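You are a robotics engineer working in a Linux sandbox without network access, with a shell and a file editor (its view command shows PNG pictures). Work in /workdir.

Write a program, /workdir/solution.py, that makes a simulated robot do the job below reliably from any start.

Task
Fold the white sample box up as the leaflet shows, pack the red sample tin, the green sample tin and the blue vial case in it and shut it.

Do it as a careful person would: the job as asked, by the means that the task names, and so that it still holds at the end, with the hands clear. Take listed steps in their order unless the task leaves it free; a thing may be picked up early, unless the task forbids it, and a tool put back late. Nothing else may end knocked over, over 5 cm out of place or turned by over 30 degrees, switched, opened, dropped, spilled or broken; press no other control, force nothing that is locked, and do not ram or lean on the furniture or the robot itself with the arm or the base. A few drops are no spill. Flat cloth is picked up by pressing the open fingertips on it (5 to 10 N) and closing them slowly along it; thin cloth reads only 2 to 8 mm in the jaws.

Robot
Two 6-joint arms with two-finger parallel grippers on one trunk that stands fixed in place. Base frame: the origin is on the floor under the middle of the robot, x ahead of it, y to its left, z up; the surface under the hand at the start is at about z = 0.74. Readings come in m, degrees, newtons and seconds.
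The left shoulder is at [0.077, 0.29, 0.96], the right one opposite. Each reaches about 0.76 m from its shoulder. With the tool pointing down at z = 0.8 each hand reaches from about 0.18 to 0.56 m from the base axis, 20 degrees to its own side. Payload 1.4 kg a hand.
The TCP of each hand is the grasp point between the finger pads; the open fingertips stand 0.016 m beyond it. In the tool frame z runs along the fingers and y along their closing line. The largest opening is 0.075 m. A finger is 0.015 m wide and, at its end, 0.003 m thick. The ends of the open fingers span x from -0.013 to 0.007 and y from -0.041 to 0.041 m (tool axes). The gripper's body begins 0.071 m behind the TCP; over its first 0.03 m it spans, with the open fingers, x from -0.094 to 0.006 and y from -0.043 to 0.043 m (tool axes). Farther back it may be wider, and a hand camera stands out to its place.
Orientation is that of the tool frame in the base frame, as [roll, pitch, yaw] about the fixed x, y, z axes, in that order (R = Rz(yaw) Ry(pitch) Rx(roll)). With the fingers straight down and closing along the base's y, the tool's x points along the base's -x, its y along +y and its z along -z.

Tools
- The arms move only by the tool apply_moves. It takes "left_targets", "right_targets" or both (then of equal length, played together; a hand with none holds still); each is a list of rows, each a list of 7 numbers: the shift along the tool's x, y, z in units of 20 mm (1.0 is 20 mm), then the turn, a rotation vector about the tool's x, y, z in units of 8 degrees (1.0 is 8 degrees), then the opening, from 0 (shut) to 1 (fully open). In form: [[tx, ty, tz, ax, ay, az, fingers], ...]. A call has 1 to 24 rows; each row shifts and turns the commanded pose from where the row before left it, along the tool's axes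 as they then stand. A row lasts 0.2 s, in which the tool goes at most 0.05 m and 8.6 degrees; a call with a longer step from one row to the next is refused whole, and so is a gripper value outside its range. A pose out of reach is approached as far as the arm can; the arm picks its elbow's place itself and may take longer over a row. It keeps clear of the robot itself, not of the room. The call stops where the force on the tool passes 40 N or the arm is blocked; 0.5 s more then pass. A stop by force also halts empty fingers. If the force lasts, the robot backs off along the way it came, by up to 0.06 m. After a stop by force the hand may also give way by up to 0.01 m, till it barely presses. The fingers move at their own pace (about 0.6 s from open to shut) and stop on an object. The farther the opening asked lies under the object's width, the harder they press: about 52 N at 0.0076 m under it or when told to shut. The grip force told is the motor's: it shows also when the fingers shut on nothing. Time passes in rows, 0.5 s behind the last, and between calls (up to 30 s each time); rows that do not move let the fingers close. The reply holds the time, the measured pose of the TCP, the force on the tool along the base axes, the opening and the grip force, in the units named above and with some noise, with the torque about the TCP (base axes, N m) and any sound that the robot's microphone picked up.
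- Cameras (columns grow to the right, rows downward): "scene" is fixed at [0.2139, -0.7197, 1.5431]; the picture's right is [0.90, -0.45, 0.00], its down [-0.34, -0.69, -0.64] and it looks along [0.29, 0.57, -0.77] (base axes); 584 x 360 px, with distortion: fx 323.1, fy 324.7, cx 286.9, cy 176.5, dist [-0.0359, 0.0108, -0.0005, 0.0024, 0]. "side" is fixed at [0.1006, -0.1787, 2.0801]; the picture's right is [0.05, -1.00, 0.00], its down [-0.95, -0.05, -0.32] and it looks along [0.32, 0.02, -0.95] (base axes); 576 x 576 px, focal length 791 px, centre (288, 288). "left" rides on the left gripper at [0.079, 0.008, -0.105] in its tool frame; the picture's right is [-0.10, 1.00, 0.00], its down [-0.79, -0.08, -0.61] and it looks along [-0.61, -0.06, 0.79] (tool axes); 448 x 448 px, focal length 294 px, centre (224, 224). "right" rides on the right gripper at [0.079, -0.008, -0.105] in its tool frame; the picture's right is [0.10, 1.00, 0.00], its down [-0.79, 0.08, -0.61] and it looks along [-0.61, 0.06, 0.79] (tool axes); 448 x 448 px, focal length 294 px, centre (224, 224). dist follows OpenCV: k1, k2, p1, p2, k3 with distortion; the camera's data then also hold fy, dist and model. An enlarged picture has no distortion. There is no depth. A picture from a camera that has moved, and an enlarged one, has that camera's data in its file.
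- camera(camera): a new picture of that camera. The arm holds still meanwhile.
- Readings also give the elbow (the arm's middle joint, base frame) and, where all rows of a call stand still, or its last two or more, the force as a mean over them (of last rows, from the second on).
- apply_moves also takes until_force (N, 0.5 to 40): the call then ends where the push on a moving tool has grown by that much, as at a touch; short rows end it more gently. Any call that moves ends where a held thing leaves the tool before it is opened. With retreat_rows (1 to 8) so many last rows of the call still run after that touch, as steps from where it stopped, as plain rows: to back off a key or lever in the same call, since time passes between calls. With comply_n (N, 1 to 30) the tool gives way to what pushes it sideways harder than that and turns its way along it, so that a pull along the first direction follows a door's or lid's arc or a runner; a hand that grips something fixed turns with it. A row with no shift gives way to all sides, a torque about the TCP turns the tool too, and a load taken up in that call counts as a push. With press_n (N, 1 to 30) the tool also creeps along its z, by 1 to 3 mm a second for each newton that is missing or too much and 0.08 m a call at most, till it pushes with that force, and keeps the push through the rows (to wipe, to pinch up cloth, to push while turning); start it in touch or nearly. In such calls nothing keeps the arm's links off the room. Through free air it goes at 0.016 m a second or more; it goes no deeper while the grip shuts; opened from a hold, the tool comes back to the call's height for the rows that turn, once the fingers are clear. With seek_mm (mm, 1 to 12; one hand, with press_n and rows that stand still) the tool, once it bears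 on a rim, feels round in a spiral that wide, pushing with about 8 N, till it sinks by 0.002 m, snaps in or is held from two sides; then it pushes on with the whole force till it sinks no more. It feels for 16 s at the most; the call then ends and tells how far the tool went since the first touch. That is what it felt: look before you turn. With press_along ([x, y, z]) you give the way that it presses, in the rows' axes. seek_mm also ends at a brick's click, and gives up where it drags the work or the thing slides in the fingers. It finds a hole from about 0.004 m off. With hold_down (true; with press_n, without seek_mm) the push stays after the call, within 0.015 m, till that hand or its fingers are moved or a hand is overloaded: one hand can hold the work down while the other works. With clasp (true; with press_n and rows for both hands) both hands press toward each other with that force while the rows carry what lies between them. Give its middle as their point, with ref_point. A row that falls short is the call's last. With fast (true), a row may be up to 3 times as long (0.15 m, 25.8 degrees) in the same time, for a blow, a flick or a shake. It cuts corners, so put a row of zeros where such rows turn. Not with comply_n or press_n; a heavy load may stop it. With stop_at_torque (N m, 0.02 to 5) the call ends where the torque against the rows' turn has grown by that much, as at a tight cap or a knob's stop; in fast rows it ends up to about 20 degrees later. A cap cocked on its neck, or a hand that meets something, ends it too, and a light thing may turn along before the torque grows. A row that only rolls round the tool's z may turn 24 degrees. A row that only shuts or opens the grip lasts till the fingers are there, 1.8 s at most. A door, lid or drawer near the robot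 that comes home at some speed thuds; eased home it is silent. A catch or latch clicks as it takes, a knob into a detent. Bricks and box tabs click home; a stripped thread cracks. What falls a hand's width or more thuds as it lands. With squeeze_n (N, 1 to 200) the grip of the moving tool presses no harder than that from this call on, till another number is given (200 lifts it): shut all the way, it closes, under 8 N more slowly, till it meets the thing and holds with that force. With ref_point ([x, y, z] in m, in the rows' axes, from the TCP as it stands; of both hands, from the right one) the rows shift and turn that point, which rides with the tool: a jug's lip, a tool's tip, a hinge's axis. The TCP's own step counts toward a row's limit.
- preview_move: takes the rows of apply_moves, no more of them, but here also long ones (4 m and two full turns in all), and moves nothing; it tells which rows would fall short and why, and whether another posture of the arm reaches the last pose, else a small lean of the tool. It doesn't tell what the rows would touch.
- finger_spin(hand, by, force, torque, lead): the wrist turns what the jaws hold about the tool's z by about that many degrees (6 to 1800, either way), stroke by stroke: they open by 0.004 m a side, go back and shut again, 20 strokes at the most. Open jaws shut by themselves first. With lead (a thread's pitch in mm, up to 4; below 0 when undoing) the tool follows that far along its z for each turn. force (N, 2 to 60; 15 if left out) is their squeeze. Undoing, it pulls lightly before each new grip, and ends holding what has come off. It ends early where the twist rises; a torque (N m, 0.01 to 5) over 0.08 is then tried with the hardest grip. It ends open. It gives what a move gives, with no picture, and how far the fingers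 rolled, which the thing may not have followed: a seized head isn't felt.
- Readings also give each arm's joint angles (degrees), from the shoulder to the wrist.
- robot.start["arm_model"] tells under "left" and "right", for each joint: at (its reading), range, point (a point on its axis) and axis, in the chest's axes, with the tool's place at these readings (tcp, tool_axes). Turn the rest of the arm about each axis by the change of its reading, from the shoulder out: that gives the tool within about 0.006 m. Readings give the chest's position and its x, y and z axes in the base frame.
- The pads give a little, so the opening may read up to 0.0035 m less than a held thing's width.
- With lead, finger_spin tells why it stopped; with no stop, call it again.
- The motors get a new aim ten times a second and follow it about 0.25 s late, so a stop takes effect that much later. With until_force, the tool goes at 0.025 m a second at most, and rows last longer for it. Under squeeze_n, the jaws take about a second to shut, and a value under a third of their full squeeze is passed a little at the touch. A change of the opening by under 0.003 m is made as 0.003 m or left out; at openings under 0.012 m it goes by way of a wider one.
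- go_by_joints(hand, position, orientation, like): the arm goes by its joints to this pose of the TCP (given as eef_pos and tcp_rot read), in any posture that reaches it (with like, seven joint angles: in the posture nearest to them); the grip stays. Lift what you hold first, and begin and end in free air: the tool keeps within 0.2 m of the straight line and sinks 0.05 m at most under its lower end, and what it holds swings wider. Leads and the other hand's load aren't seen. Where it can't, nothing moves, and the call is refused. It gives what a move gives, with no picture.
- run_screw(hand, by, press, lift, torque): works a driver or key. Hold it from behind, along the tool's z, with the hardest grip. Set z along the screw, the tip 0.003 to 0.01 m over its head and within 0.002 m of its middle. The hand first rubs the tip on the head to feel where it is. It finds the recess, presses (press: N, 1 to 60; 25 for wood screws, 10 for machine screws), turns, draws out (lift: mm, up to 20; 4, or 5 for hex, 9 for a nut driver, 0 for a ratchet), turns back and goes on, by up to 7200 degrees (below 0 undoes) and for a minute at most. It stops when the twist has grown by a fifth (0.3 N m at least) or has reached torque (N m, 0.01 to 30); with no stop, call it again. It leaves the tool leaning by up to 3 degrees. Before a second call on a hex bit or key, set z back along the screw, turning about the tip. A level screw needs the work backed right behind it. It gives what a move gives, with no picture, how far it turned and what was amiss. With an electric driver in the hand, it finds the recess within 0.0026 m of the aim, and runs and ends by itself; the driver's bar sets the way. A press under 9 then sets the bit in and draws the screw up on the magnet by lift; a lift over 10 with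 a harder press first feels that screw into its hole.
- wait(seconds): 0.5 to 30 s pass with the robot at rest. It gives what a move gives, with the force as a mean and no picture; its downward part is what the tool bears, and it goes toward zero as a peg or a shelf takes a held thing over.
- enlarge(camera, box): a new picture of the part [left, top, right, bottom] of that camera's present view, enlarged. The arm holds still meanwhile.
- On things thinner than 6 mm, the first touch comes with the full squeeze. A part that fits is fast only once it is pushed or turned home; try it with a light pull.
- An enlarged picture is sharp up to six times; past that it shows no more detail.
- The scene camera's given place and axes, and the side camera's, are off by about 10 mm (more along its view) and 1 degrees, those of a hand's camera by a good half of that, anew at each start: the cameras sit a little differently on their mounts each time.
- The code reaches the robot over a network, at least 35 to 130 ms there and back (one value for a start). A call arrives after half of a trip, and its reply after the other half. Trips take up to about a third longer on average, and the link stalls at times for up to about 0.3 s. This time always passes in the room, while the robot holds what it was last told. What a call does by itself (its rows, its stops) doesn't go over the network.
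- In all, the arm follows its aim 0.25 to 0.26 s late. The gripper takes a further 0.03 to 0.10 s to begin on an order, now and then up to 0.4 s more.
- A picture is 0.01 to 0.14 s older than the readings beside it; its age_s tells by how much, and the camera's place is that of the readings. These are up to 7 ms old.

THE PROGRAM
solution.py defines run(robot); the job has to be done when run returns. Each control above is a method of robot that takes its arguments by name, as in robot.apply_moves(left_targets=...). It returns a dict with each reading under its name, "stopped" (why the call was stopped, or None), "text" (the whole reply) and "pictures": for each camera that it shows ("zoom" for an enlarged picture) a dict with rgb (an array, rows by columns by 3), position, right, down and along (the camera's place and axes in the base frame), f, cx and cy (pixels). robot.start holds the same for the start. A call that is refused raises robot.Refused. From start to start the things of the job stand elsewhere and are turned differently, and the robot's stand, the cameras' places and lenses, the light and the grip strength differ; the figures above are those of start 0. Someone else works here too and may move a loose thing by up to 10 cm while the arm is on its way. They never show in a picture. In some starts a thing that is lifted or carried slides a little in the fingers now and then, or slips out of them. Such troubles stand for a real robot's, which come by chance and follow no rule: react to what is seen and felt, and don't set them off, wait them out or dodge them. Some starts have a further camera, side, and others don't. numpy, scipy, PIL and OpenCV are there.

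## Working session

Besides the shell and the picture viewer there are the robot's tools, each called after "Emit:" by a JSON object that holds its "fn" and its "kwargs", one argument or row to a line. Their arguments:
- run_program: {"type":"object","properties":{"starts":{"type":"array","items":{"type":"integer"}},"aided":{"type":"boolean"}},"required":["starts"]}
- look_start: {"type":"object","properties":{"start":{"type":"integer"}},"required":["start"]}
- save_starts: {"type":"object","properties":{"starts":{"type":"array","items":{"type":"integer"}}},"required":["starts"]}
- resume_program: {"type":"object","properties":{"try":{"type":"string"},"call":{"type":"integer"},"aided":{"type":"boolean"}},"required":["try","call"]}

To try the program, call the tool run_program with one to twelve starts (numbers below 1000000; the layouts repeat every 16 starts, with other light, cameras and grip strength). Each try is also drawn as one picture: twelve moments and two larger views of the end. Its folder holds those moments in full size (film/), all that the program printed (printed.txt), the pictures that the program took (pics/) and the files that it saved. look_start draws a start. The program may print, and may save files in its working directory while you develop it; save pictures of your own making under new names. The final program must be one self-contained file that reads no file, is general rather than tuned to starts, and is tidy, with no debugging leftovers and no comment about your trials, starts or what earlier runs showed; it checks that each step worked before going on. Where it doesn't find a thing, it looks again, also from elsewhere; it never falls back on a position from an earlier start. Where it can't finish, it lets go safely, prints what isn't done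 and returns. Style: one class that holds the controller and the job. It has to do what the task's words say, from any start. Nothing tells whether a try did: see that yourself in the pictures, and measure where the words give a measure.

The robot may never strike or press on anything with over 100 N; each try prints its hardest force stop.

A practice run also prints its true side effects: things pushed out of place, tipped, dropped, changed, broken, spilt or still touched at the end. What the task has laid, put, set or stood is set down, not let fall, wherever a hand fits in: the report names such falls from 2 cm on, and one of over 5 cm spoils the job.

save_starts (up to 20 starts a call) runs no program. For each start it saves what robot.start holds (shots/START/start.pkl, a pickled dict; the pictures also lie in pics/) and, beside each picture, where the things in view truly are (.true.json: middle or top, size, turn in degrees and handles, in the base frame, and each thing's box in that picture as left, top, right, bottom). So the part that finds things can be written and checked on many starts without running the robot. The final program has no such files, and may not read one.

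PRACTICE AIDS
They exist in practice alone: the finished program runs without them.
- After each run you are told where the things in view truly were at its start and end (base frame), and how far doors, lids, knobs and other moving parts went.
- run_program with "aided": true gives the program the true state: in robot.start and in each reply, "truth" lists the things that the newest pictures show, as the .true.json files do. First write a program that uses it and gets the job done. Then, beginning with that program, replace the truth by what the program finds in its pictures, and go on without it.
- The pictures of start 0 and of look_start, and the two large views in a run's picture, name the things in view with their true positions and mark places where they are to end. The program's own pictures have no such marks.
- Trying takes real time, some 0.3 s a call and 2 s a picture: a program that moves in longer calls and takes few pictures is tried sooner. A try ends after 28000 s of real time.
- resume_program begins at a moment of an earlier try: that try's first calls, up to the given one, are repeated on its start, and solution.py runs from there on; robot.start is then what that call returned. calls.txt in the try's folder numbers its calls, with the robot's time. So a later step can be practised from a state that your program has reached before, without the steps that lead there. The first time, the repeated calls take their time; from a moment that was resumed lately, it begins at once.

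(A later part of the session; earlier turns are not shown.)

View /workdir/runs/068_start15/film.png

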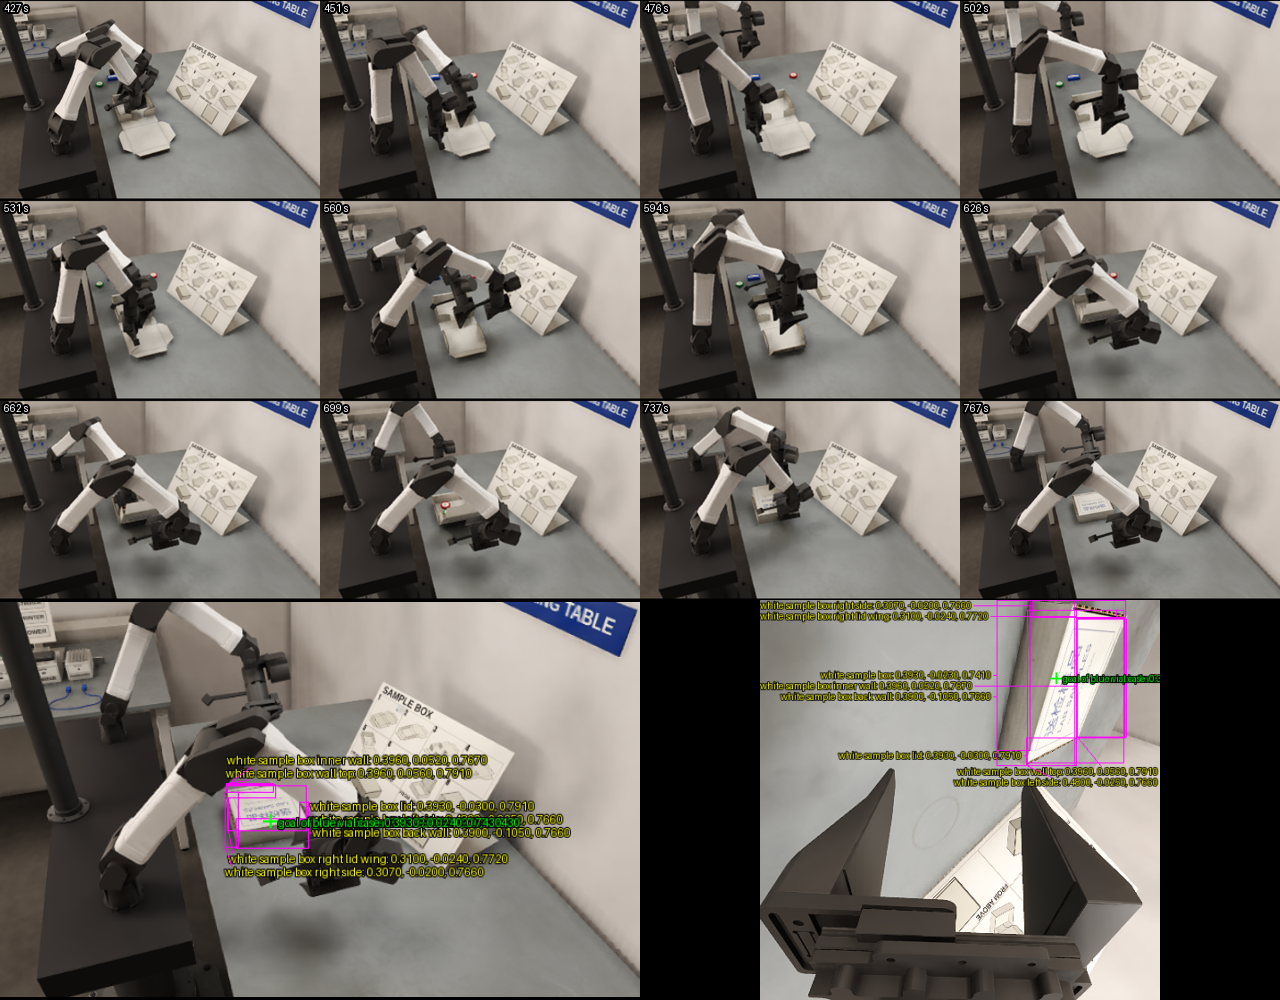

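```bash
cd /workdir; cut -c1-210 runs/068_start15/dbg.txt | sed 's/  */ /g; s/\[ /[/g'
```

```text
MARK 26 call 320 t=630
== 320 t=630 pack the red sample tin fw=95 flap=60 inner=91 lid=12 nw=92 top=88 | d [7. 8.2 -3.2 1.5] t0
322 items r [582.5 226.9 -1.7] y176 m0.3 T[588. 240. -0.5 145. 0. ];
323 on item l [181.2 269.9 15.8] e [-4.6 2.6 -5.3] r [0.4 0.7 0.5] F [1.3 1.3 11. ] w 0.0 g 36 back=43 fbe=88 fw=95 flap=60 inner=91 lid=12 nbe=92 nw=92 top=88 | d [7. 8.2 -3.2 1.5] t0
324 drawn l [113. 259.2 15.6] e [-18. 1.1 -5.4] r [0. 3.7 -0.2] F [6.1 0.8 9.2] w 0.0 g 37 back=43 fbe=88 fw=95 flap=60 inner=91 lid=12 nbe=92 nw=92 top=88 | d [7. 8.2 -3.2 1.5] t0
328 items r [518.2 218.9 -0.1] y6 m0.2 T[522. 230. -0.5 145. 0. ];
330 picked l [118.7 257.8 -2.3] e [-2.5 1.3 -3.3] r [0.4 -0. 0.1] F [-0.6 1.1 5.5] w 47.1 g 36 back=43 fbe=88 fw=95 flap=60 inner=91 lid=12 nbe=92 nw=92 top=88 | d [7. 8.2 -3.2 1.5] t0
333 look l ok 89 - 49 dp [0.8 3.2 -1.6] dr [0.6 -0. -0. ] 
333 items r [2. 0.1 -3.8] y2 m0.5 T[361. 0. 54.5 55. 1. ];
335 set down l [-32. 30.7 8. ] e [-2. 1.6 4. ] r [0.2 0.4 0.3] F [0.7 -1.9 8.3] w 47.1 g 35 back=43 fbe=88 flap=60 inner=91 lid=12 nbe=92 nw=92 top=88 | d [7.4 8.1 -3.2 1.4] t0
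338 items r [354.8 -4.9 0.3] y178 m0.3 T[363. 4. 2.5 56. 0. ];
MARK 27 call 338 t=666
== 338 t=666 pack the green sample tin back=43 fbe=88 flap=60 inner=91 lid=12 nbe=92 nw=92 top=88 | d [7.4 8.1 -3.2 1.4] t0
340 items g [267.2 237.8 -2.6] y4 m0.3 T[267. 242. -0.5 -108. 0. ]; b [371.1 288.5 -11.1] y179 m1.7 T[358. 295. -0.5 -3. 0. ];
342 picked l [-134.3 267. -1.3] e [-4.8 2.1 -2.3] r [0.5 0.3 0.2] F [-1.1 1.8 8.2] w 47.9 g 35 back=43 fbe=88 fw=95 flap=60 inner=91 lid=12 nbe=92 nw=92 top=88 | d [7.4 8.1 -3.2 1.4] t0
345 look l ok 45 - 48 dp [0.3 1.9 -1. ] dr [0.3 0.1 0.1] 
345 items g [5.1 -0.2 -3.2] y4 m0.4 T[358. -64. 61.5 162. 1. ];
347 set down l [-32.3 -28.8 3. ] e [-2.3 0.1 -1. ] r [-0.1 -0. -0.1] F [1.9 -1.4 6.5] w 47.5 g 35 back=39 fbe=88 flap=60 inner=91 lid=11 top=88 | d [7.5 8.1 -3.3 1.4] t0
350 items r [353.9 -3.5 1.4] y179 m0.3 T[362. 3. 2.5 56. 0. ]; g [350.9 -67.7 -4.3] y165 m0.6 T[361. -57. 2.5 162. 0. ];
MARK 28 call 350 t=692
== 350 t=692 pack the blue vial case back=39 fbe=88 flap=60 inner=91 lid=11 top=88 | d [6.5 8.1 -3.3 1.4] t0
352 items b [358.8 288. -5.2] y175 m0.6 T[358. 295. -0.5 -3. 0. ];
354 picked l [-42.8 320.1 -1.7] e [-2.8 1.4 -2.7] r [0.6 0. -0.3] F [0.3 -0.2 6.9] w 41.4 g 36 back=39 fbe=88 fw=95 flap=60 inner=91 lid=11 top=88 | d [6.5 8.1 -3.3 1.4] t0
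357 look l ok 92 - 24 dp [1.1 -1.6 -0.1] dr [-0.1 -0.2 0.1] 
357 items b [4.8 -0.3 -4. ] y1 m0.6 T[425. -22. 62.5 -90. 1. ];
359 set down l [32.3 14.6 2. ] e [-1.7 1.8 -2. ] r [0. 0.1 -0. ] F [1.5 -2.7 6.2] w 41.4 g 36 back=39 fbe=88 fw=95 flap=60 inner=91 lid=11 top=88 | d [7.2 7.3 -3.2 1.3] t0
362 items r [353.6 -4.4 1. ] y178 m0.4 T[362. 4. 2.5 56. 0. ]; b [416.7 -24.2 -6.8] y89 m0.9 T[426. -11. 2.5 -90. 0. ];
MARK 29 call 362 t=715
== 362 t=715 shut the lid back=39 fbe=88 flap=60 inner=91 lid=11 top=88 | d [7.2 7.3 -3.2 1.3] t0
364 look l ok 139 - 70 dp [1.8 -0.1 1.5] dr [-0.3 -0.5 -0.1] back=41(1, 0) lid=9(0, 0)
366 behind r [-2.5 -200.5 30.2] e [-2.1 1.2 -2.7] r [-0.3 0.4 0.3] F [2.7 -1.7 -2.2] w 74.5 g 0 back=39 fbe=88 fw=95 flap=60 inner=91 lid=11 top=88 | d [7.1 7.5 -3.2 1.3] t0
367 over r [0.3 -98.2 80.2] e [0.3 2.6 -0.4] r [0.9 0.3 -0. ] F [4.9 -1.6 -1.8] w 74.5 g 0 back=87 fw=95 inner=91 lid=16 top=88 | d [7.1 7.5 -3.2 1.3] t0
368 over r [-0.7 -56. 53.3] e [-0.7 2.5 1.2] r [1. 0.2 0.2] F [0.3 -0.5 4.4] w 74.5 g 1 back=90 fw=95 flap=60 inner=91 lid=59 top=88 | d [7.1 7.5 -3.2 1.3] t0
371 look l ok 88 - 38 dp [-0.3 -2.2 1.2] dr [-0.2 -0.2 -0.1] lid=63(0, 0) flap=61(36, 0)
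372 near l [-4.7 49.5 110.2] e [-3.2 2.8 -4.3] r [0.6 0.8 0.2] F [6.6 -4.8 0.9] w 50.2 g 0 back=90 fw=95 flap=60 inner=91 lid=64 top=88 | d [5.9 5.8 -3.2 1.2] t0
373 tuck l [-5.5 54.9 95.4] e [-5.5 3.5 -5.7] r [0.7 1. -0.2] F [4.9 -3.3 -0.1] w 47.5 g 1 back=90 fw=95 flap=61 inner=91 lid=68 top=88 | d [5.9 5.8 -3.2 1.2] t0
374 tuck l [-6. 41.3 94.6] e [-6. -3. -2.7] r [-0.1 1.3 -0.4] F [5.8 0.8 0.4] w 35.0 g 2 back=85 fw=95 flap=102 inner=91 lid=74 top=88 | d [5.9 6.8 -3.2 1.2] t0
375 tuck l [-5.7 47.6 75.5] e [-6. -3.2 2.2] r [-0.6 1.1 -0.4] F [-0.5 2.3 2.6] w 35.0 g 1 back=86 fw=94 flap=100 inner=91 lid=81 top=88 | d [5.9 6.8 -3.2 1.2] t0
376 tuck l [-5.5 49.7 61.2] e [-5.5 -4.5 2.9] r [-1. 0.6 -0.5] F [-1.1 2.3 2.6] w 38.0 g 1 back=87 fw=94 flap=98 inner=91 lid=86 top=88 | d [5.9 6.8 -3.2 1.2] t0
377 above l [-2.7 53. 70.6] e [-2.7 -4. 1.7] r [-1.3 0.2 0.4] F [-4.9 2.9 0.2] w 35.0 g 0 back=87 fw=94 flap=92 inner=91 lid=84 top=88 | d [6.9 6.8 -3.2 0.2] t0
378 pressed l [-2.2 56.2 51.6] e [-2.1 -1.8 0.6] r [-0.6 0.1 0.2] F [-0.6 -1.3 10.5] w 35.0 g 0 back=88 fw=94 flap=88 inner=91 lid=92 | d [6.9 6.8 -3.2 0.2] t0
380 pressed l [-2.1 56.3 51.5] e [-2.1 -1.7 0.5] r [-0.6 0.2 0.1] F [-1.4 -0.9 10.5] w 35.0 g 0 back=88 fw=94 flap=88 inner=91 lid=92 | d [6.9 6.8 -3.2 0.2] t0
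383 look l ok 191 - 9 dp [-3.3 0.5 0.2] dr [-0.1 0. 0.7] back=87(1, 0) lid=92(69, 2)
MARK end call 383 t=760
```

```bash
cd /workdir; for r in 065_start15 065_start3 067_start0 067_start13; do echo == $r; grep -A1 " bite " runs/$r/dbg.txt | grep -v '^--' | sed 's/  */ /g; s/\[ /[/g; s/ | d.*//' | cut -c1-170; done
```

```text
== 065_start15
19 bite far side 54 0 -2 r [105.3 -40.8 -4.3] e [-7.7 4.2 -6.8] r [0.8 1.8 0.2] F [4.1 1.8 19.6] w 44.8 g 11
21 roll r [93.7 -41.8 18. ] e [-8.8 3.2 -2.9] r [0.7 0.8 0.1] F [-3.9 0.9 18.7] w 44.5 g 9 fs=57
56 bite near side 46 16 -2 r [-113.2 -40.5 0.4] e [-0.2 -5. -1.4] r [-0.8 -0.3 -0. ] F [-4.2 0. 11.4] w 44.5 g 11 fbe=-39 fs=88
58 roll r [-100.6 -38. 14.9] e [4.2 -3. -4. ] r [-0.7 -1.4 1.3] F [-6.8 -1.1 19.2] w 44.5 g 10 fbe=-39 fs=88 ns=48
66 bite near wing 50 8 -2 r [-104.1 -222.7 0.4] e [0.8 -0.6 -1.6] r [-0.1 -0.7 -0. ] F [-5.8 -3.1 9.5] w 35.7 g 7 fbe=-39 fs=88 ns=20
68 roll r [-90.6 -222.9 12.8] e [6.1 -0.9 -3.9] r [-0.5 -1.4 0.5] F [-5.8 0.8 17.4] w 35.7 g 7 fbe=-39 fs=88 ns=20 nw=52
76 bite far wing 54 0 -2 r [97. -218.8 -4.8] e [-7.4 3. -7.5] r [0.6 2.2 -0.5] F [3.7 -0. 19.6] w 38.0 g 13 fbe=-39 fs=88 fw=1 nw=24
78 roll r [86.4 -221.6 11.1] e [-9.4 0.4 -6.3] r [0.3 1.7 -0.4] F [-2.9 1.4 16.2] w 37.2 g 10 fbe=-39 fs=88 fw=58 ns=20 nw=24
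86 bite flap 54 0 -2 r [0.4 -300.2 -2.5] e [0.6 5. -5. ] r [1. 0.3 0.2] F [-1.4 -1.9 16. ] w 36.9 g 13 fbe=-39 fs=88 fw=27 nw=24
88 roll r [2.4 -290.1 13. ] e [2.4 6.4 -4.2] r [2.7 0.1 -0.2] F [-0.9 -1.9 22.9] w 36.5 g 10 fbe=-39 fs=88 fw=27 flap=54 ns=20 nw=24
98 bite inner 46 16 -2 l [-11.3 161.1 -0.7] e [-6.2 -1.5 -2.6] r [-0.9 1.1 -0.3] F [1.9 2.1 15.3] w 41.8 g 12 ffe=-39 fs=88 flap=26 ns=20 nw=24
100 roll l [-11.3 149.8 18.8] e [-6.3 -5.1 0.9] r [-1.7 1.3 0.4] F [-3. 4.6 20.2] w 41.8 g 10 ffe=-39 fs=88 flap=26 inner=46 ns=20 nw=24 top=2
== 065_start3
85 bite far side 54 0 -2 r [107.2 -43.4 -1.6] e [-5.7 1.6 -4. ] r [0.4 1.7 -0.1] F [2.2 0.6 19.7] w 46.4 g 7
87 roll r [96.2 -45.7 19.9] e [-6.3 -0.7 -1.1] r [0.6 0.5 -0.9] F [-2.8 -0. 19.4] w 44.2 g 12 fs=57
122 bite near side 46 16 -2 r [-110.9 -41.8 1.4] e [1.9 -6.3 -0.5] r [-0.9 -0.8 -0.2] F [-4. -0.6 13.1] w 46.7 g 7 fbe=-38
124 roll r [-98.3 -39. 17.8] e [6.6 -4. -1.1] r [-0.7 -1.6 1.4] F [-4.7 -0.9 20.7] w 44.5 g 11 fbe=-38 ns=48
132 bite near wing 46 16 -2 r [-103.5 -224.9 1.3] e [1.1 -2.8 -0.7] r [-0.9 -0.7 0.7] F [-5.2 -0.8 9.2] w 35.5 g 8 fbe=-38 ns=21
134 roll r [-89.6 -224.7 10.6] e [8.1 -2.7 -5.2] r [-0.5 -2.1 0.1] F [-4.4 0.2 17.3] w 27.5 g 0 fbe=-38 ns=21
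142 bite near wing 46 16 -0.5 r [-103.8 -223. 2. ] e [0.9 -0.9 -0.6] r [-0.2 -0.8 -0.1] F [-6.6 -0.3 9.7] w 35.2 g 8 fbe=-38 ns=21
144 roll r [-90.3 -223. 10.5] e [7.4 -1. -5.3] r [-0.3 -1.6 -0.2] F [-5.2 1.3 15.8] w 26.6 g 0 fbe=-38 ns=21
152 bite near wing 46 16 -3.5 r [-104.7 -224.2 1.1] e [0. -2.1 -0.5] r [-0.5 -0.3 -0.1] F [-5.7 -0.8 12.5] w 34.9 g 6 fbe=-38 ns=21
154 roll r [-91.6 -224.1 15. ] e [6.1 -2.1 -0.8] r [-0.4 -1.1 0.4] F [-5.6 0.8 18.5] w 34.6 g 12 fbe=-38 ns=21 nw=49
162 bite far wing 54 0 -2 r [95. -220.7 -2.6] e [-9.4 1.1 -5.3] r [0.4 2.4 -0.4] F [6.1 1.9 19.6] w 37.4 g 6 fbe=-38 nw=22
164 roll r [86.9 -222. 12.1] e [-8.9 -0. -5.3] r [-0.4 1.6 0.2] F [-2.3 0.8 14.6] w 28.5 g 0 fbe=-38 ns=21 nw=22
172 bite far wing 54 0 -0.5 r [96.3 -221.2 -1.7] e [-8. 0.6 -4.9] r [0.3 2.2 -0. ] F [2.7 -0.7 20.4] w 37.8 g 12 fbe=-38 fw=6 ns=21 nw=22
174 roll r [89.1 -222.7 15.3] e [-6.6 -0.7 -2.1] r [-0. 0.8 -0.4] F [-3.3 1.2 17.2] w 37.1 g 9 fbe=-38 fw=60 ns=21 nw=22
182 bite flap 54 0 -2 r [-0.1 -301.7 -0.4] e [0.2 3.5 -2.8] r [1. 0.5 -0.1] F [-3. -2.9 17. ] w 34.9 g 15 fbe=-38 fw=29 nw=22
184 roll r [1. -290.9 11. ] e [1. 5.6 -6.2] r [1.8 -0.2 -0.3] F [-1.7 -4.1 21.1] w 27.2 g 0 fbe=-38 fw=29 ns=21 nw=22
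192 bite flap 54 0 -0.5 r [-0.6 -299.6 0.2] e [-0.3 5.7 -2.7] r [1.1 0.4 -0.1] F [-2.6 -3. 18.3] w 37.8 g 13 fbe=-38 fw=29 flap=6 nw=22
194 roll r [0.3 -289.9 14.6] e [0.3 6.6 -2.6] r [2.4 -0. -0.7] F [-2.9 -1.3 23.3] w 37.1 g 10 fbe=-38 fw=29 flap=58 ns=21 nw=22
204 bite inner 46 24 -2 l [-12.8 161.1 0.1] e [-8.1 -1.3 -2.1] r [-0.8 1.3 -0.4] F [1.5 2.1 15.3] w 41.3 g 12 ffe=-38 flap=28 ns=21 nw=22
206 roll l [-12.5 149.5 15.6] e [-7.5 -5.4 -2.3] r [-1.7 1.9 1. ] F [-2.3 4.7 21.1] w 41.3 g 11 ffe=-38 flap=28 inner=46 ns=21 nw=22 top=2
== 067_start0
58 bite far side 54 0 -2 r [106.8 -43.4 -3.1] e [-6. 1.6 -5.5] r [0.2 1.3 0.1] F [6.1 2.6 21.3] w 46.0 g 10
60 roll r [95.8 -44.8 20.7] e [-6.7 0.2 -0.2] r [-0.1 0.4 -0.6] F [-3.1 -0.4 18.7] w 45.3 g 6 fs=57
107 bite near side 46 16 -2 r [-112.6 -39.7 1.2] e [0.2 -4.3 -0.8] r [-1.2 -0.9 -0.1] F [-6.2 -1.2 14.8] w 44.9 g 8 fbe=-39 nfe=1
109 roll r [-101.2 -38.2 16.3] e [3.7 -3.2 -2.6] r [-0.4 -1.3 1. ] F [-5.6 -1. 19. ] w 44.7 g 8 fbe=-39 nfe=1 ns=48
117 bite near wing 46 16 -2 r [-110.7 -224.5 -5.7] e [-6.3 -2.4 -7.8] r [-1.3 0.5 0.5] F [-3.7 -0.2 3.5] w 26.8 g 0 fbe=-39 ffe=-39 ns=21 nw=-2
 MSG 118 heard: thud
== 067_start13
68 bite far side 54 0 -2 r [107.3 -42.3 -1.1] e [-5.7 3. -3.5] r [0.3 1.3 0.2] F [2.7 0.8 20.1] w 45.8 g 9 fbe=1
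70 roll r [94.8 -42.9 20.9] e [-7.7 2.1 -0. ] r [0.5 0.1 0.5] F [-3.5 -0.4 23.6] w 45.3 g 7 fbe=1 fs=57
117 bite near side 46 16 -2 r [-112.3 -41.6 1.8] e [0.6 -6.1 -0.1] r [-1.1 -0.8 -0.1] F [-4.1 -0.7 13.3] w 44.6 g 11 fbe=-43
119 roll r [-101. -41. 17.5] e [3.9 -6. -1.4] r [-1. -1.6 1.8] F [-5.4 -1.6 21.3] w 44.5 g 10 fbe=-43 ns=48
127 bite near wing 50 8 -2 r [-104.9 -223. 1. ] e [-0.2 -1. -1. ] r [-0.1 -0.7 0.1] F [-5.8 -2.5 9.3] w 35.2 g 7 fbe=-43 ns=21
129 roll r [-94.2 -224.7 11.2] e [2.6 -2.7 -5.4] r [-0.7 -0.7 0.5] F [-6.1 -0.6 15.4] w 29.0 g 0 fbe=-43 ns=21
137 bite near wing 50 8 -0.5 r [-103.3 -223.1 1.8] e [1.4 -1.1 -0.7] r [-0.2 -0.5 0.1] F [-2.8 -3.2 8.8] w 27.7 g 2 fbe=-43 ns=21
139 look r ok 154 - 0 dp [27. 4. 0.6] dr [0.2 -0.3 3.7] nw=1(26, 0)
154 bite near wing 54 0 -2 r [-104.8 -223.4 0.4] e [-0.3 -1.6 -1.7] r [0.1 -0.6 -0.3] F [-3.9 -4.4 7.5] w 35.5 g 9 fbe=-43 ns=21
156 roll r [-92.2 -225.6 11.1] e [3.6 -3.6 -6.3] r [-0.2 -0.8 0.8] F [-6.1 -1.4 14. ] w 29.0 g 0 fbe=-43 ns=21
164 bite near wing 54 0 -0.5 r [-103.2 -222.9 1.2] e [1.3 -1.1 -1.3] r [0.2 -0.6 0. ] F [-3.4 -4. 9. ] w 27.0 g 1 fbe=-43 ns=21
 MSG 165 stops so far: 1
```

```bash
cd /workdir; for r in 067_start0 067_start13; do echo == $r; awk '/raise the far side/{p=1} /set the box straight/{p=0} p' runs/$r/dbg.txt | grep -v "MSG" | sed 's/  */ /g; s/\[ /[/g; s/ | d.*//' | cut -c1-170 | tail -n +6; done; cat off.py | head -40
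```

```text
== 067_start0
66 look l ok 210 - 0 dp [-0.2 3.7 -1.5] dr [0.1 -0. -0.2] 
69 look r ok 57 - 0 dp [-1.9 1.9 -0.1] dr [0.4 0.4 0.1] fs=27(34, 0)
70 high r [151. -45.6 14.1] e [-3.2 0.2 -5. ] r [-0.3 0.7 0.2] F [7.4 2.7 -1.9] w 0.0 g 38 fs=27
71 low r [141.9 -47.3 7.6] e [-1. -2.4 -5.6] r [-0.1 0.7 -0.4] F [7.7 0.8 -1. ] w 0.0 g 38 fs=27
72 leg 37 r [133.4 -46.8 15.3] e [-1.1 -1.8 -0.9] r [-0.3 0. -0.2] F [9. 0.8 -1.1] w 0.0 g 38 fs=38
73 leg 57 r [125.4 -46.6 23.7] e [2.8 -1.6 -3.3] r [-0.6 -0.2 0. ] F [9.4 1.2 -3.1] w 0.0 g 38 fs=51
74 leg 77 r [105.2 -46.5 33.9] e [-2.2 -1.5 -2.5] r [-0.6 0.2 0. ] F [8.5 1.2 -2.6] w 0.0 g 38 fs=77
75 leg 96 r [82.1 -47.2 40.5] e [-9.6 -3.2 -1.6] r [-1.1 1.7 0.2] F [-2.3 -1.8 -1.9] w 0.0 g 38 back=-1 fs=97 front=1 nfe=1
76 leg 116 r [74.3 -42.7 43.2] e [-2.9 2.2 2.5] r [0.3 0.4 0.2] F [-2.3 -1.7 1.9] w 0.0 g 38 fs=105 front=1 nfe=1
77 leg 135 r [72.9 -44.7 31.2] e [9.4 0.3 -2.9] r [-0.1 -2.3 0.1] F [-3.1 -1.3 2. ] w 0.0 g 38 fs=112 front=1 nfe=1
78 leg 155 r [55. -49.2 21.1] e [2.1 -4.3 -1.4] r [-0.6 -0. -0.4] F [9.7 -0.7 11.8] w 0.0 g 38 fbe=-12 ffe=-12 fs=142 nfe=1
79 peak r [52.9 -48.8 18.5] e [-0.1 -3.8 -4. ] r [-1. -0. -0.1] F [7.8 -1.2 10.5] w 0.0 g 38 fbe=-28 ffe=-28 fs=147 nfe=1
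81 look r ok 56 - 36 dp [3.6 6.1 0.5] dr [0. -0.2 2.2] fs=85(35, 0) ffe=-30(0, 0) fbe=-28(2, 31)
== 81 t=149 raise the far side fbe=-12 ffe=-12 fs=84 nfe=1
83 look r ok 60 - 36 dp [0.2 -0.2 -0.2] dr [-0.1 -0. -0.1] fs=85(36, 0)
84 high r [116. -44.4 49.1] e [0.4 1. 3.2] r [-0.2 -0.2 -0.1] F [4.3 1.2 0.6] w 0.0 g 38 fbe=-12 ffe=-12 fs=84 nfe=1
85 low r [102.4 -46. 32.5] e [-2.2 -1. -7.9] r [-0.5 0.7 -0. ] F [5.6 0.6 -0.9] w 0.0 g 37 fbe=-12 ffe=-12 fs=84 nfe=1
86 leg 95 r [89.8 -45.8 39.6] e [-2.1 -1.4 -2.3] r [-0.2 0.2 -0. ] F [-3.9 -1.8 -0.3] w 0.0 g 37 fbe=-12 ffe=-12 fs=94 nfe=1
87 leg 111 r [77.2 -44.9 43.6] e [-3.6 0.1 2.2] r [-0.2 0.1 0.1] F [-4.3 -1.8 0.8] w 0.0 g 37 fbe=-12 ffe=-12 fs=107 nfe=1
88 leg 127 r [63.8 -44.6 35.3] e [-5.1 0.4 -2.2] r [-0.3 1.3 0.1] F [-4.2 -1.2 1.4] w 0.0 g 38 fbe=-12 ffe=-12 fs=127 nfe=1
89 leg 144 r [50.9 -45.2 26.8] e [-7.7 1.3 -2.8] r [-0.2 1.9 0.3] F [7.9 1.5 4.4] w 0.0 g 37 fbe=-20 ffe=-20 fs=143 nfe=1
90 leg 160 r [47.6 -45.6 21.1] e [-3.4 -0.6 2.2] r [0. 1. -0.3] F [7.6 1.9 14.3] w 0.0 g 38 fbe=-36 ffe=-36 fs=150 nfe=1
91 peak r [43.7 -45.8 14.2] e [-7.3 -0.8 -4.8] r [-0.7 1. 0.2] F [3. 0.2 11.3] w 0.0 g 38 fbe=-74 ffe=-74 fs=160 nfe=1
93 look r ok 105 - 16 dp [0.3 0.5 0. ] dr [-0. 0.1 0.1] fs=94(35, 0) ffe=-39(23, 8) fbe=-40(14, 8)
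MARK 8 call 93 t=170
== 067_start13
76 look l ok 222 - 0 dp [-2.3 3.5 0.2] dr [0.2 -0.2 0.4] 
79 look r ok 47 - 0 dp [-3.1 3.8 -0.5] dr [0.5 0.6 0.2] fs=28(32, 0)
80 high r [152.2 -46.7 20.2] e [-0.9 -1.8 1.4] r [-0.1 0.1 -0.2] F [2.1 0. 0.4] w 0.0 g 40 fbe=1 fs=28
81 low r [139.5 -46.6 6.9] e [-3.1 -1.6 -6.7] r [-0.6 0.8 0.1] F [4.8 2.3 -3. ] w 0.0 g 40 fbe=1 fs=27
82 leg 38 r [134.1 -45.7 15.2] e [-0.7 -1.1 -1.4] r [-0.1 -0. 0. ] F [6.1 1.7 -1.6] w 0.0 g 40 fbe=1 fs=38
83 leg 58 r [123.8 -45.7 25.1] e [2.2 -0.4 -2.3] r [0. -0.1 -0.2] F [8.6 2.1 -2.9] w 0.0 g 40 fbe=1 fs=55
84 leg 77 r [103.7 -46.1 33.8] e [-3.2 -1.1 -2.9] r [-0.2 0.3 0.3] F [8.2 2.5 -2.4] w 0.0 g 40 fbe=1 fs=79
85 leg 97 r [80.4 -49.8 38.1] e [-10.9 -5.7 -3.9] r [-2. 1.8 0.1] F [-0.3 -2.3 -1.8] w 0.0 g 40 fbe=1 fs=97
86 leg 116 r [74.8 -46. 41.3] e [-2.2 -1. 0.7] r [-0.3 0.6 -0.1] F [-1.7 -2. 1.4] w 0.0 g 41 fbe=1 fs=102
87 leg 136 r [74. -46.2 29.6] e [10.5 -1.2 -4.5] r [-0.3 -2.5 0.1] F [0.1 -2.2 1.9] w 0.0 g 40 fbe=1 fs=106
88 leg 155 r [55.5 -51.2 19.7] e [2.3 -6.3 -3.3] r [-1. -0.4 -0.2] F [9.7 0.3 11.3] w 0.0 g 39 fbe=-9 ffe=-9 fs=140
89 peak r [54. -50.8 18.2] e [0.8 -5.9 -4.7] r [-1.4 -0.5 -0. ] F [7.6 -1.4 9.9] w 0.0 g 40 fbe=-22 ffe=-22 fs=144
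91 look r ok 48 - 34 dp [5.8 8.8 0.6] dr [0.1 -0.3 3.4] fs=83(33, 0) ffe=-30(0, 0) fbe=-30(0, 26)
== 91 t=169 raise the far side fbe=-8 ffe=-8 fs=83
93 look r ok 49 - 34 dp [1.5 -0. 0.5] dr [0. -0.2 -0.1] fs=83(37, 0)
94 high r [116.3 -46.2 47.5] e [-0.4 -1.2 1.7] r [-0.3 0.1 -0.2] F [-0.2 -0.9 2. ] w 0.0 g 40 fbe=-8 ffe=-8 fs=83
95 low r [102.2 -47.6 34.7] e [-3.5 -2.6 -5.3] r [-0.6 0.6 -0.1] F [4.7 1.9 -2.3] w 0.0 g 40 fbe=-8 ffe=-8 fs=83
96 leg 93 r [94.6 -46.1 39.1] e [1. -1.9 -2.6] r [-0.2 -0.1 -0.4] F [-2.8 -2.3 -0.1] w 0.0 g 40 fbe=-8 ffe=-8
97 leg 110 r [78.8 -43.6 43.6] e [-2.8 1.4 2.1] r [-0.1 0. 0.4] F [-2.9 -2.9 0.6] w 0.0 g 40 fbe=-8 ffe=-8 fs=108
98 leg 127 r [62. -47.6 35.5] e [-7.4 -2.6 -2.3] r [-0.6 1.2 0.7] F [-2.3 -2.3 2.8] w 0.0 g 40 fbe=-8 ffe=-8 fs=128
99 leg 143 r [51.8 -48.6 27.8] e [-7.7 -2.4 -2.4] r [-0.7 1.6 0.4] F [8. 1.4 7.7] w 0.0 g 40 fbe=-16 ffe=-16 fs=143
100 leg 160 r [46.6 -49.8 20.6] e [-4.7 -5. 1. ] r [-0.7 1.7 -0.6] F [4.9 -0.6 19.5] w 0.0 g 40 fbe=-37 ffe=-37 fs=150
101 peak r [44.5 -48.7 13.7] e [-6.8 -3.9 -5.9] r [-0.8 1.7 -0.4] F [5.8 -0.1 16.5] w 0.0 g 40 fbe=-79 ffe=-79 fs=161
103 look r ok 83 - 20 dp [-0.4 0.4 -0.4] dr [-0. 0.1 0.1] fs=94(34, 1) ffe=-42(14, 19) fbe=-43(15, 0)
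MARK 8 call 103 t=194
import os,sys,glob,pickle,json
os.chdir('/workdir')
exec(''.join(open(_f).read() for _f in sorted(glob.glob('src/[a-h]_*.py'))))
np.set_printoptions(precision=1,suppress=True,linewidth=200)
def loadpic(f):
    f=f.rsplit('.',1)[0]; j=json.load(open(f+'.json')); j['rgb']=cv2.imread(f+'.png')[...,::-1]; return j
LAY=np.load('layouts.npy')
def tile(ims,cols,w,out='v/a.png'):
    ims=[cv2.resize(i,(w,int(i.shape[0]*w/i.shape[1])),interpolation=cv2.INTER_AREA) for i in ims]; h=max(i.shape[0] for i in ims)
    M=np.zeros((h*((len(ims)+cols-1)//cols),w*cols,3),np.uint8)
    for k,i in enumerate(ims): M[k//cols*h:k//cols*h+i.shape[0],k%cols*w:k%cols*w+w]=i
    cv2.imwrite(out,M)
ST=pickle.load(open('shots/1/start.pkl','rb'))
CH={h:make_chain(ST['arm_model'][h],vec(*ST['chest position'])) for h in (LEFT,RIGHT)}
def reach(h,box,p,T,q=None):
    "joint angles and the least margin to a limit (deg); box=(x,y,yaw)"
    B=rz(box[2]); P=vec(box[0],box[1],740)+B@p; T=B@T; c=CH[h]
    q,m=inverse(c,P-T@TIP,T,c.at if q is None else q,30)
    if m>1 or q[2]<2: return q,-99
    return q,min((q-c.range[0]).min(),(c.range[1]-q).min(),(q[2]-25)/2)
exec(open('src/x_dbg.py').read())
def offline(run, mark, pic, call=None):
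    "a Dbg whose camera gives that picture"
    s=Dbg.__new__(Dbg); s.__dict__.update(pickle.load(open(f'runs/{run}/mark_{mark}.pkl','rb')))
    P=loadpic(f'runs/{run}/pics/{pic}'); h=pic.split('_')[1]; a=s.arms[h]; v=make_view(P); T=v.turn@a.mount.turn.T; tcp=v.eye-T@a.mount.eye
    q=inverse(a.chain,tcp,T,a.q,5)[0]; q7=np.zeros(7); q7[JOINTS]=q
    s.state={h+'_eef_pos':tcp/1000,h+'_tcp_rot':Rotation.from_matrix(T).as_euler('xyz',degrees=True),h+'_joint angles':q7,h+'_width':a.opening/1000}
    s.call=lambda c,**k:{'pictures':{h:P}}
    return s,h
def picfor(run,n):
    "the picture file that camera call n gave"
    c=[int(l.split()[0]) for l in open(f'runs/{run}/calls.txt') if l.split()[-1] in('camera','enlarge')]
    f=sorted(os.path.basename(x) for x in glob.glob(f'runs/{run}/pics/*.png') if not os.path.basename(x).startswith('000'))
    return f[c.index(n)-len(c)]
```

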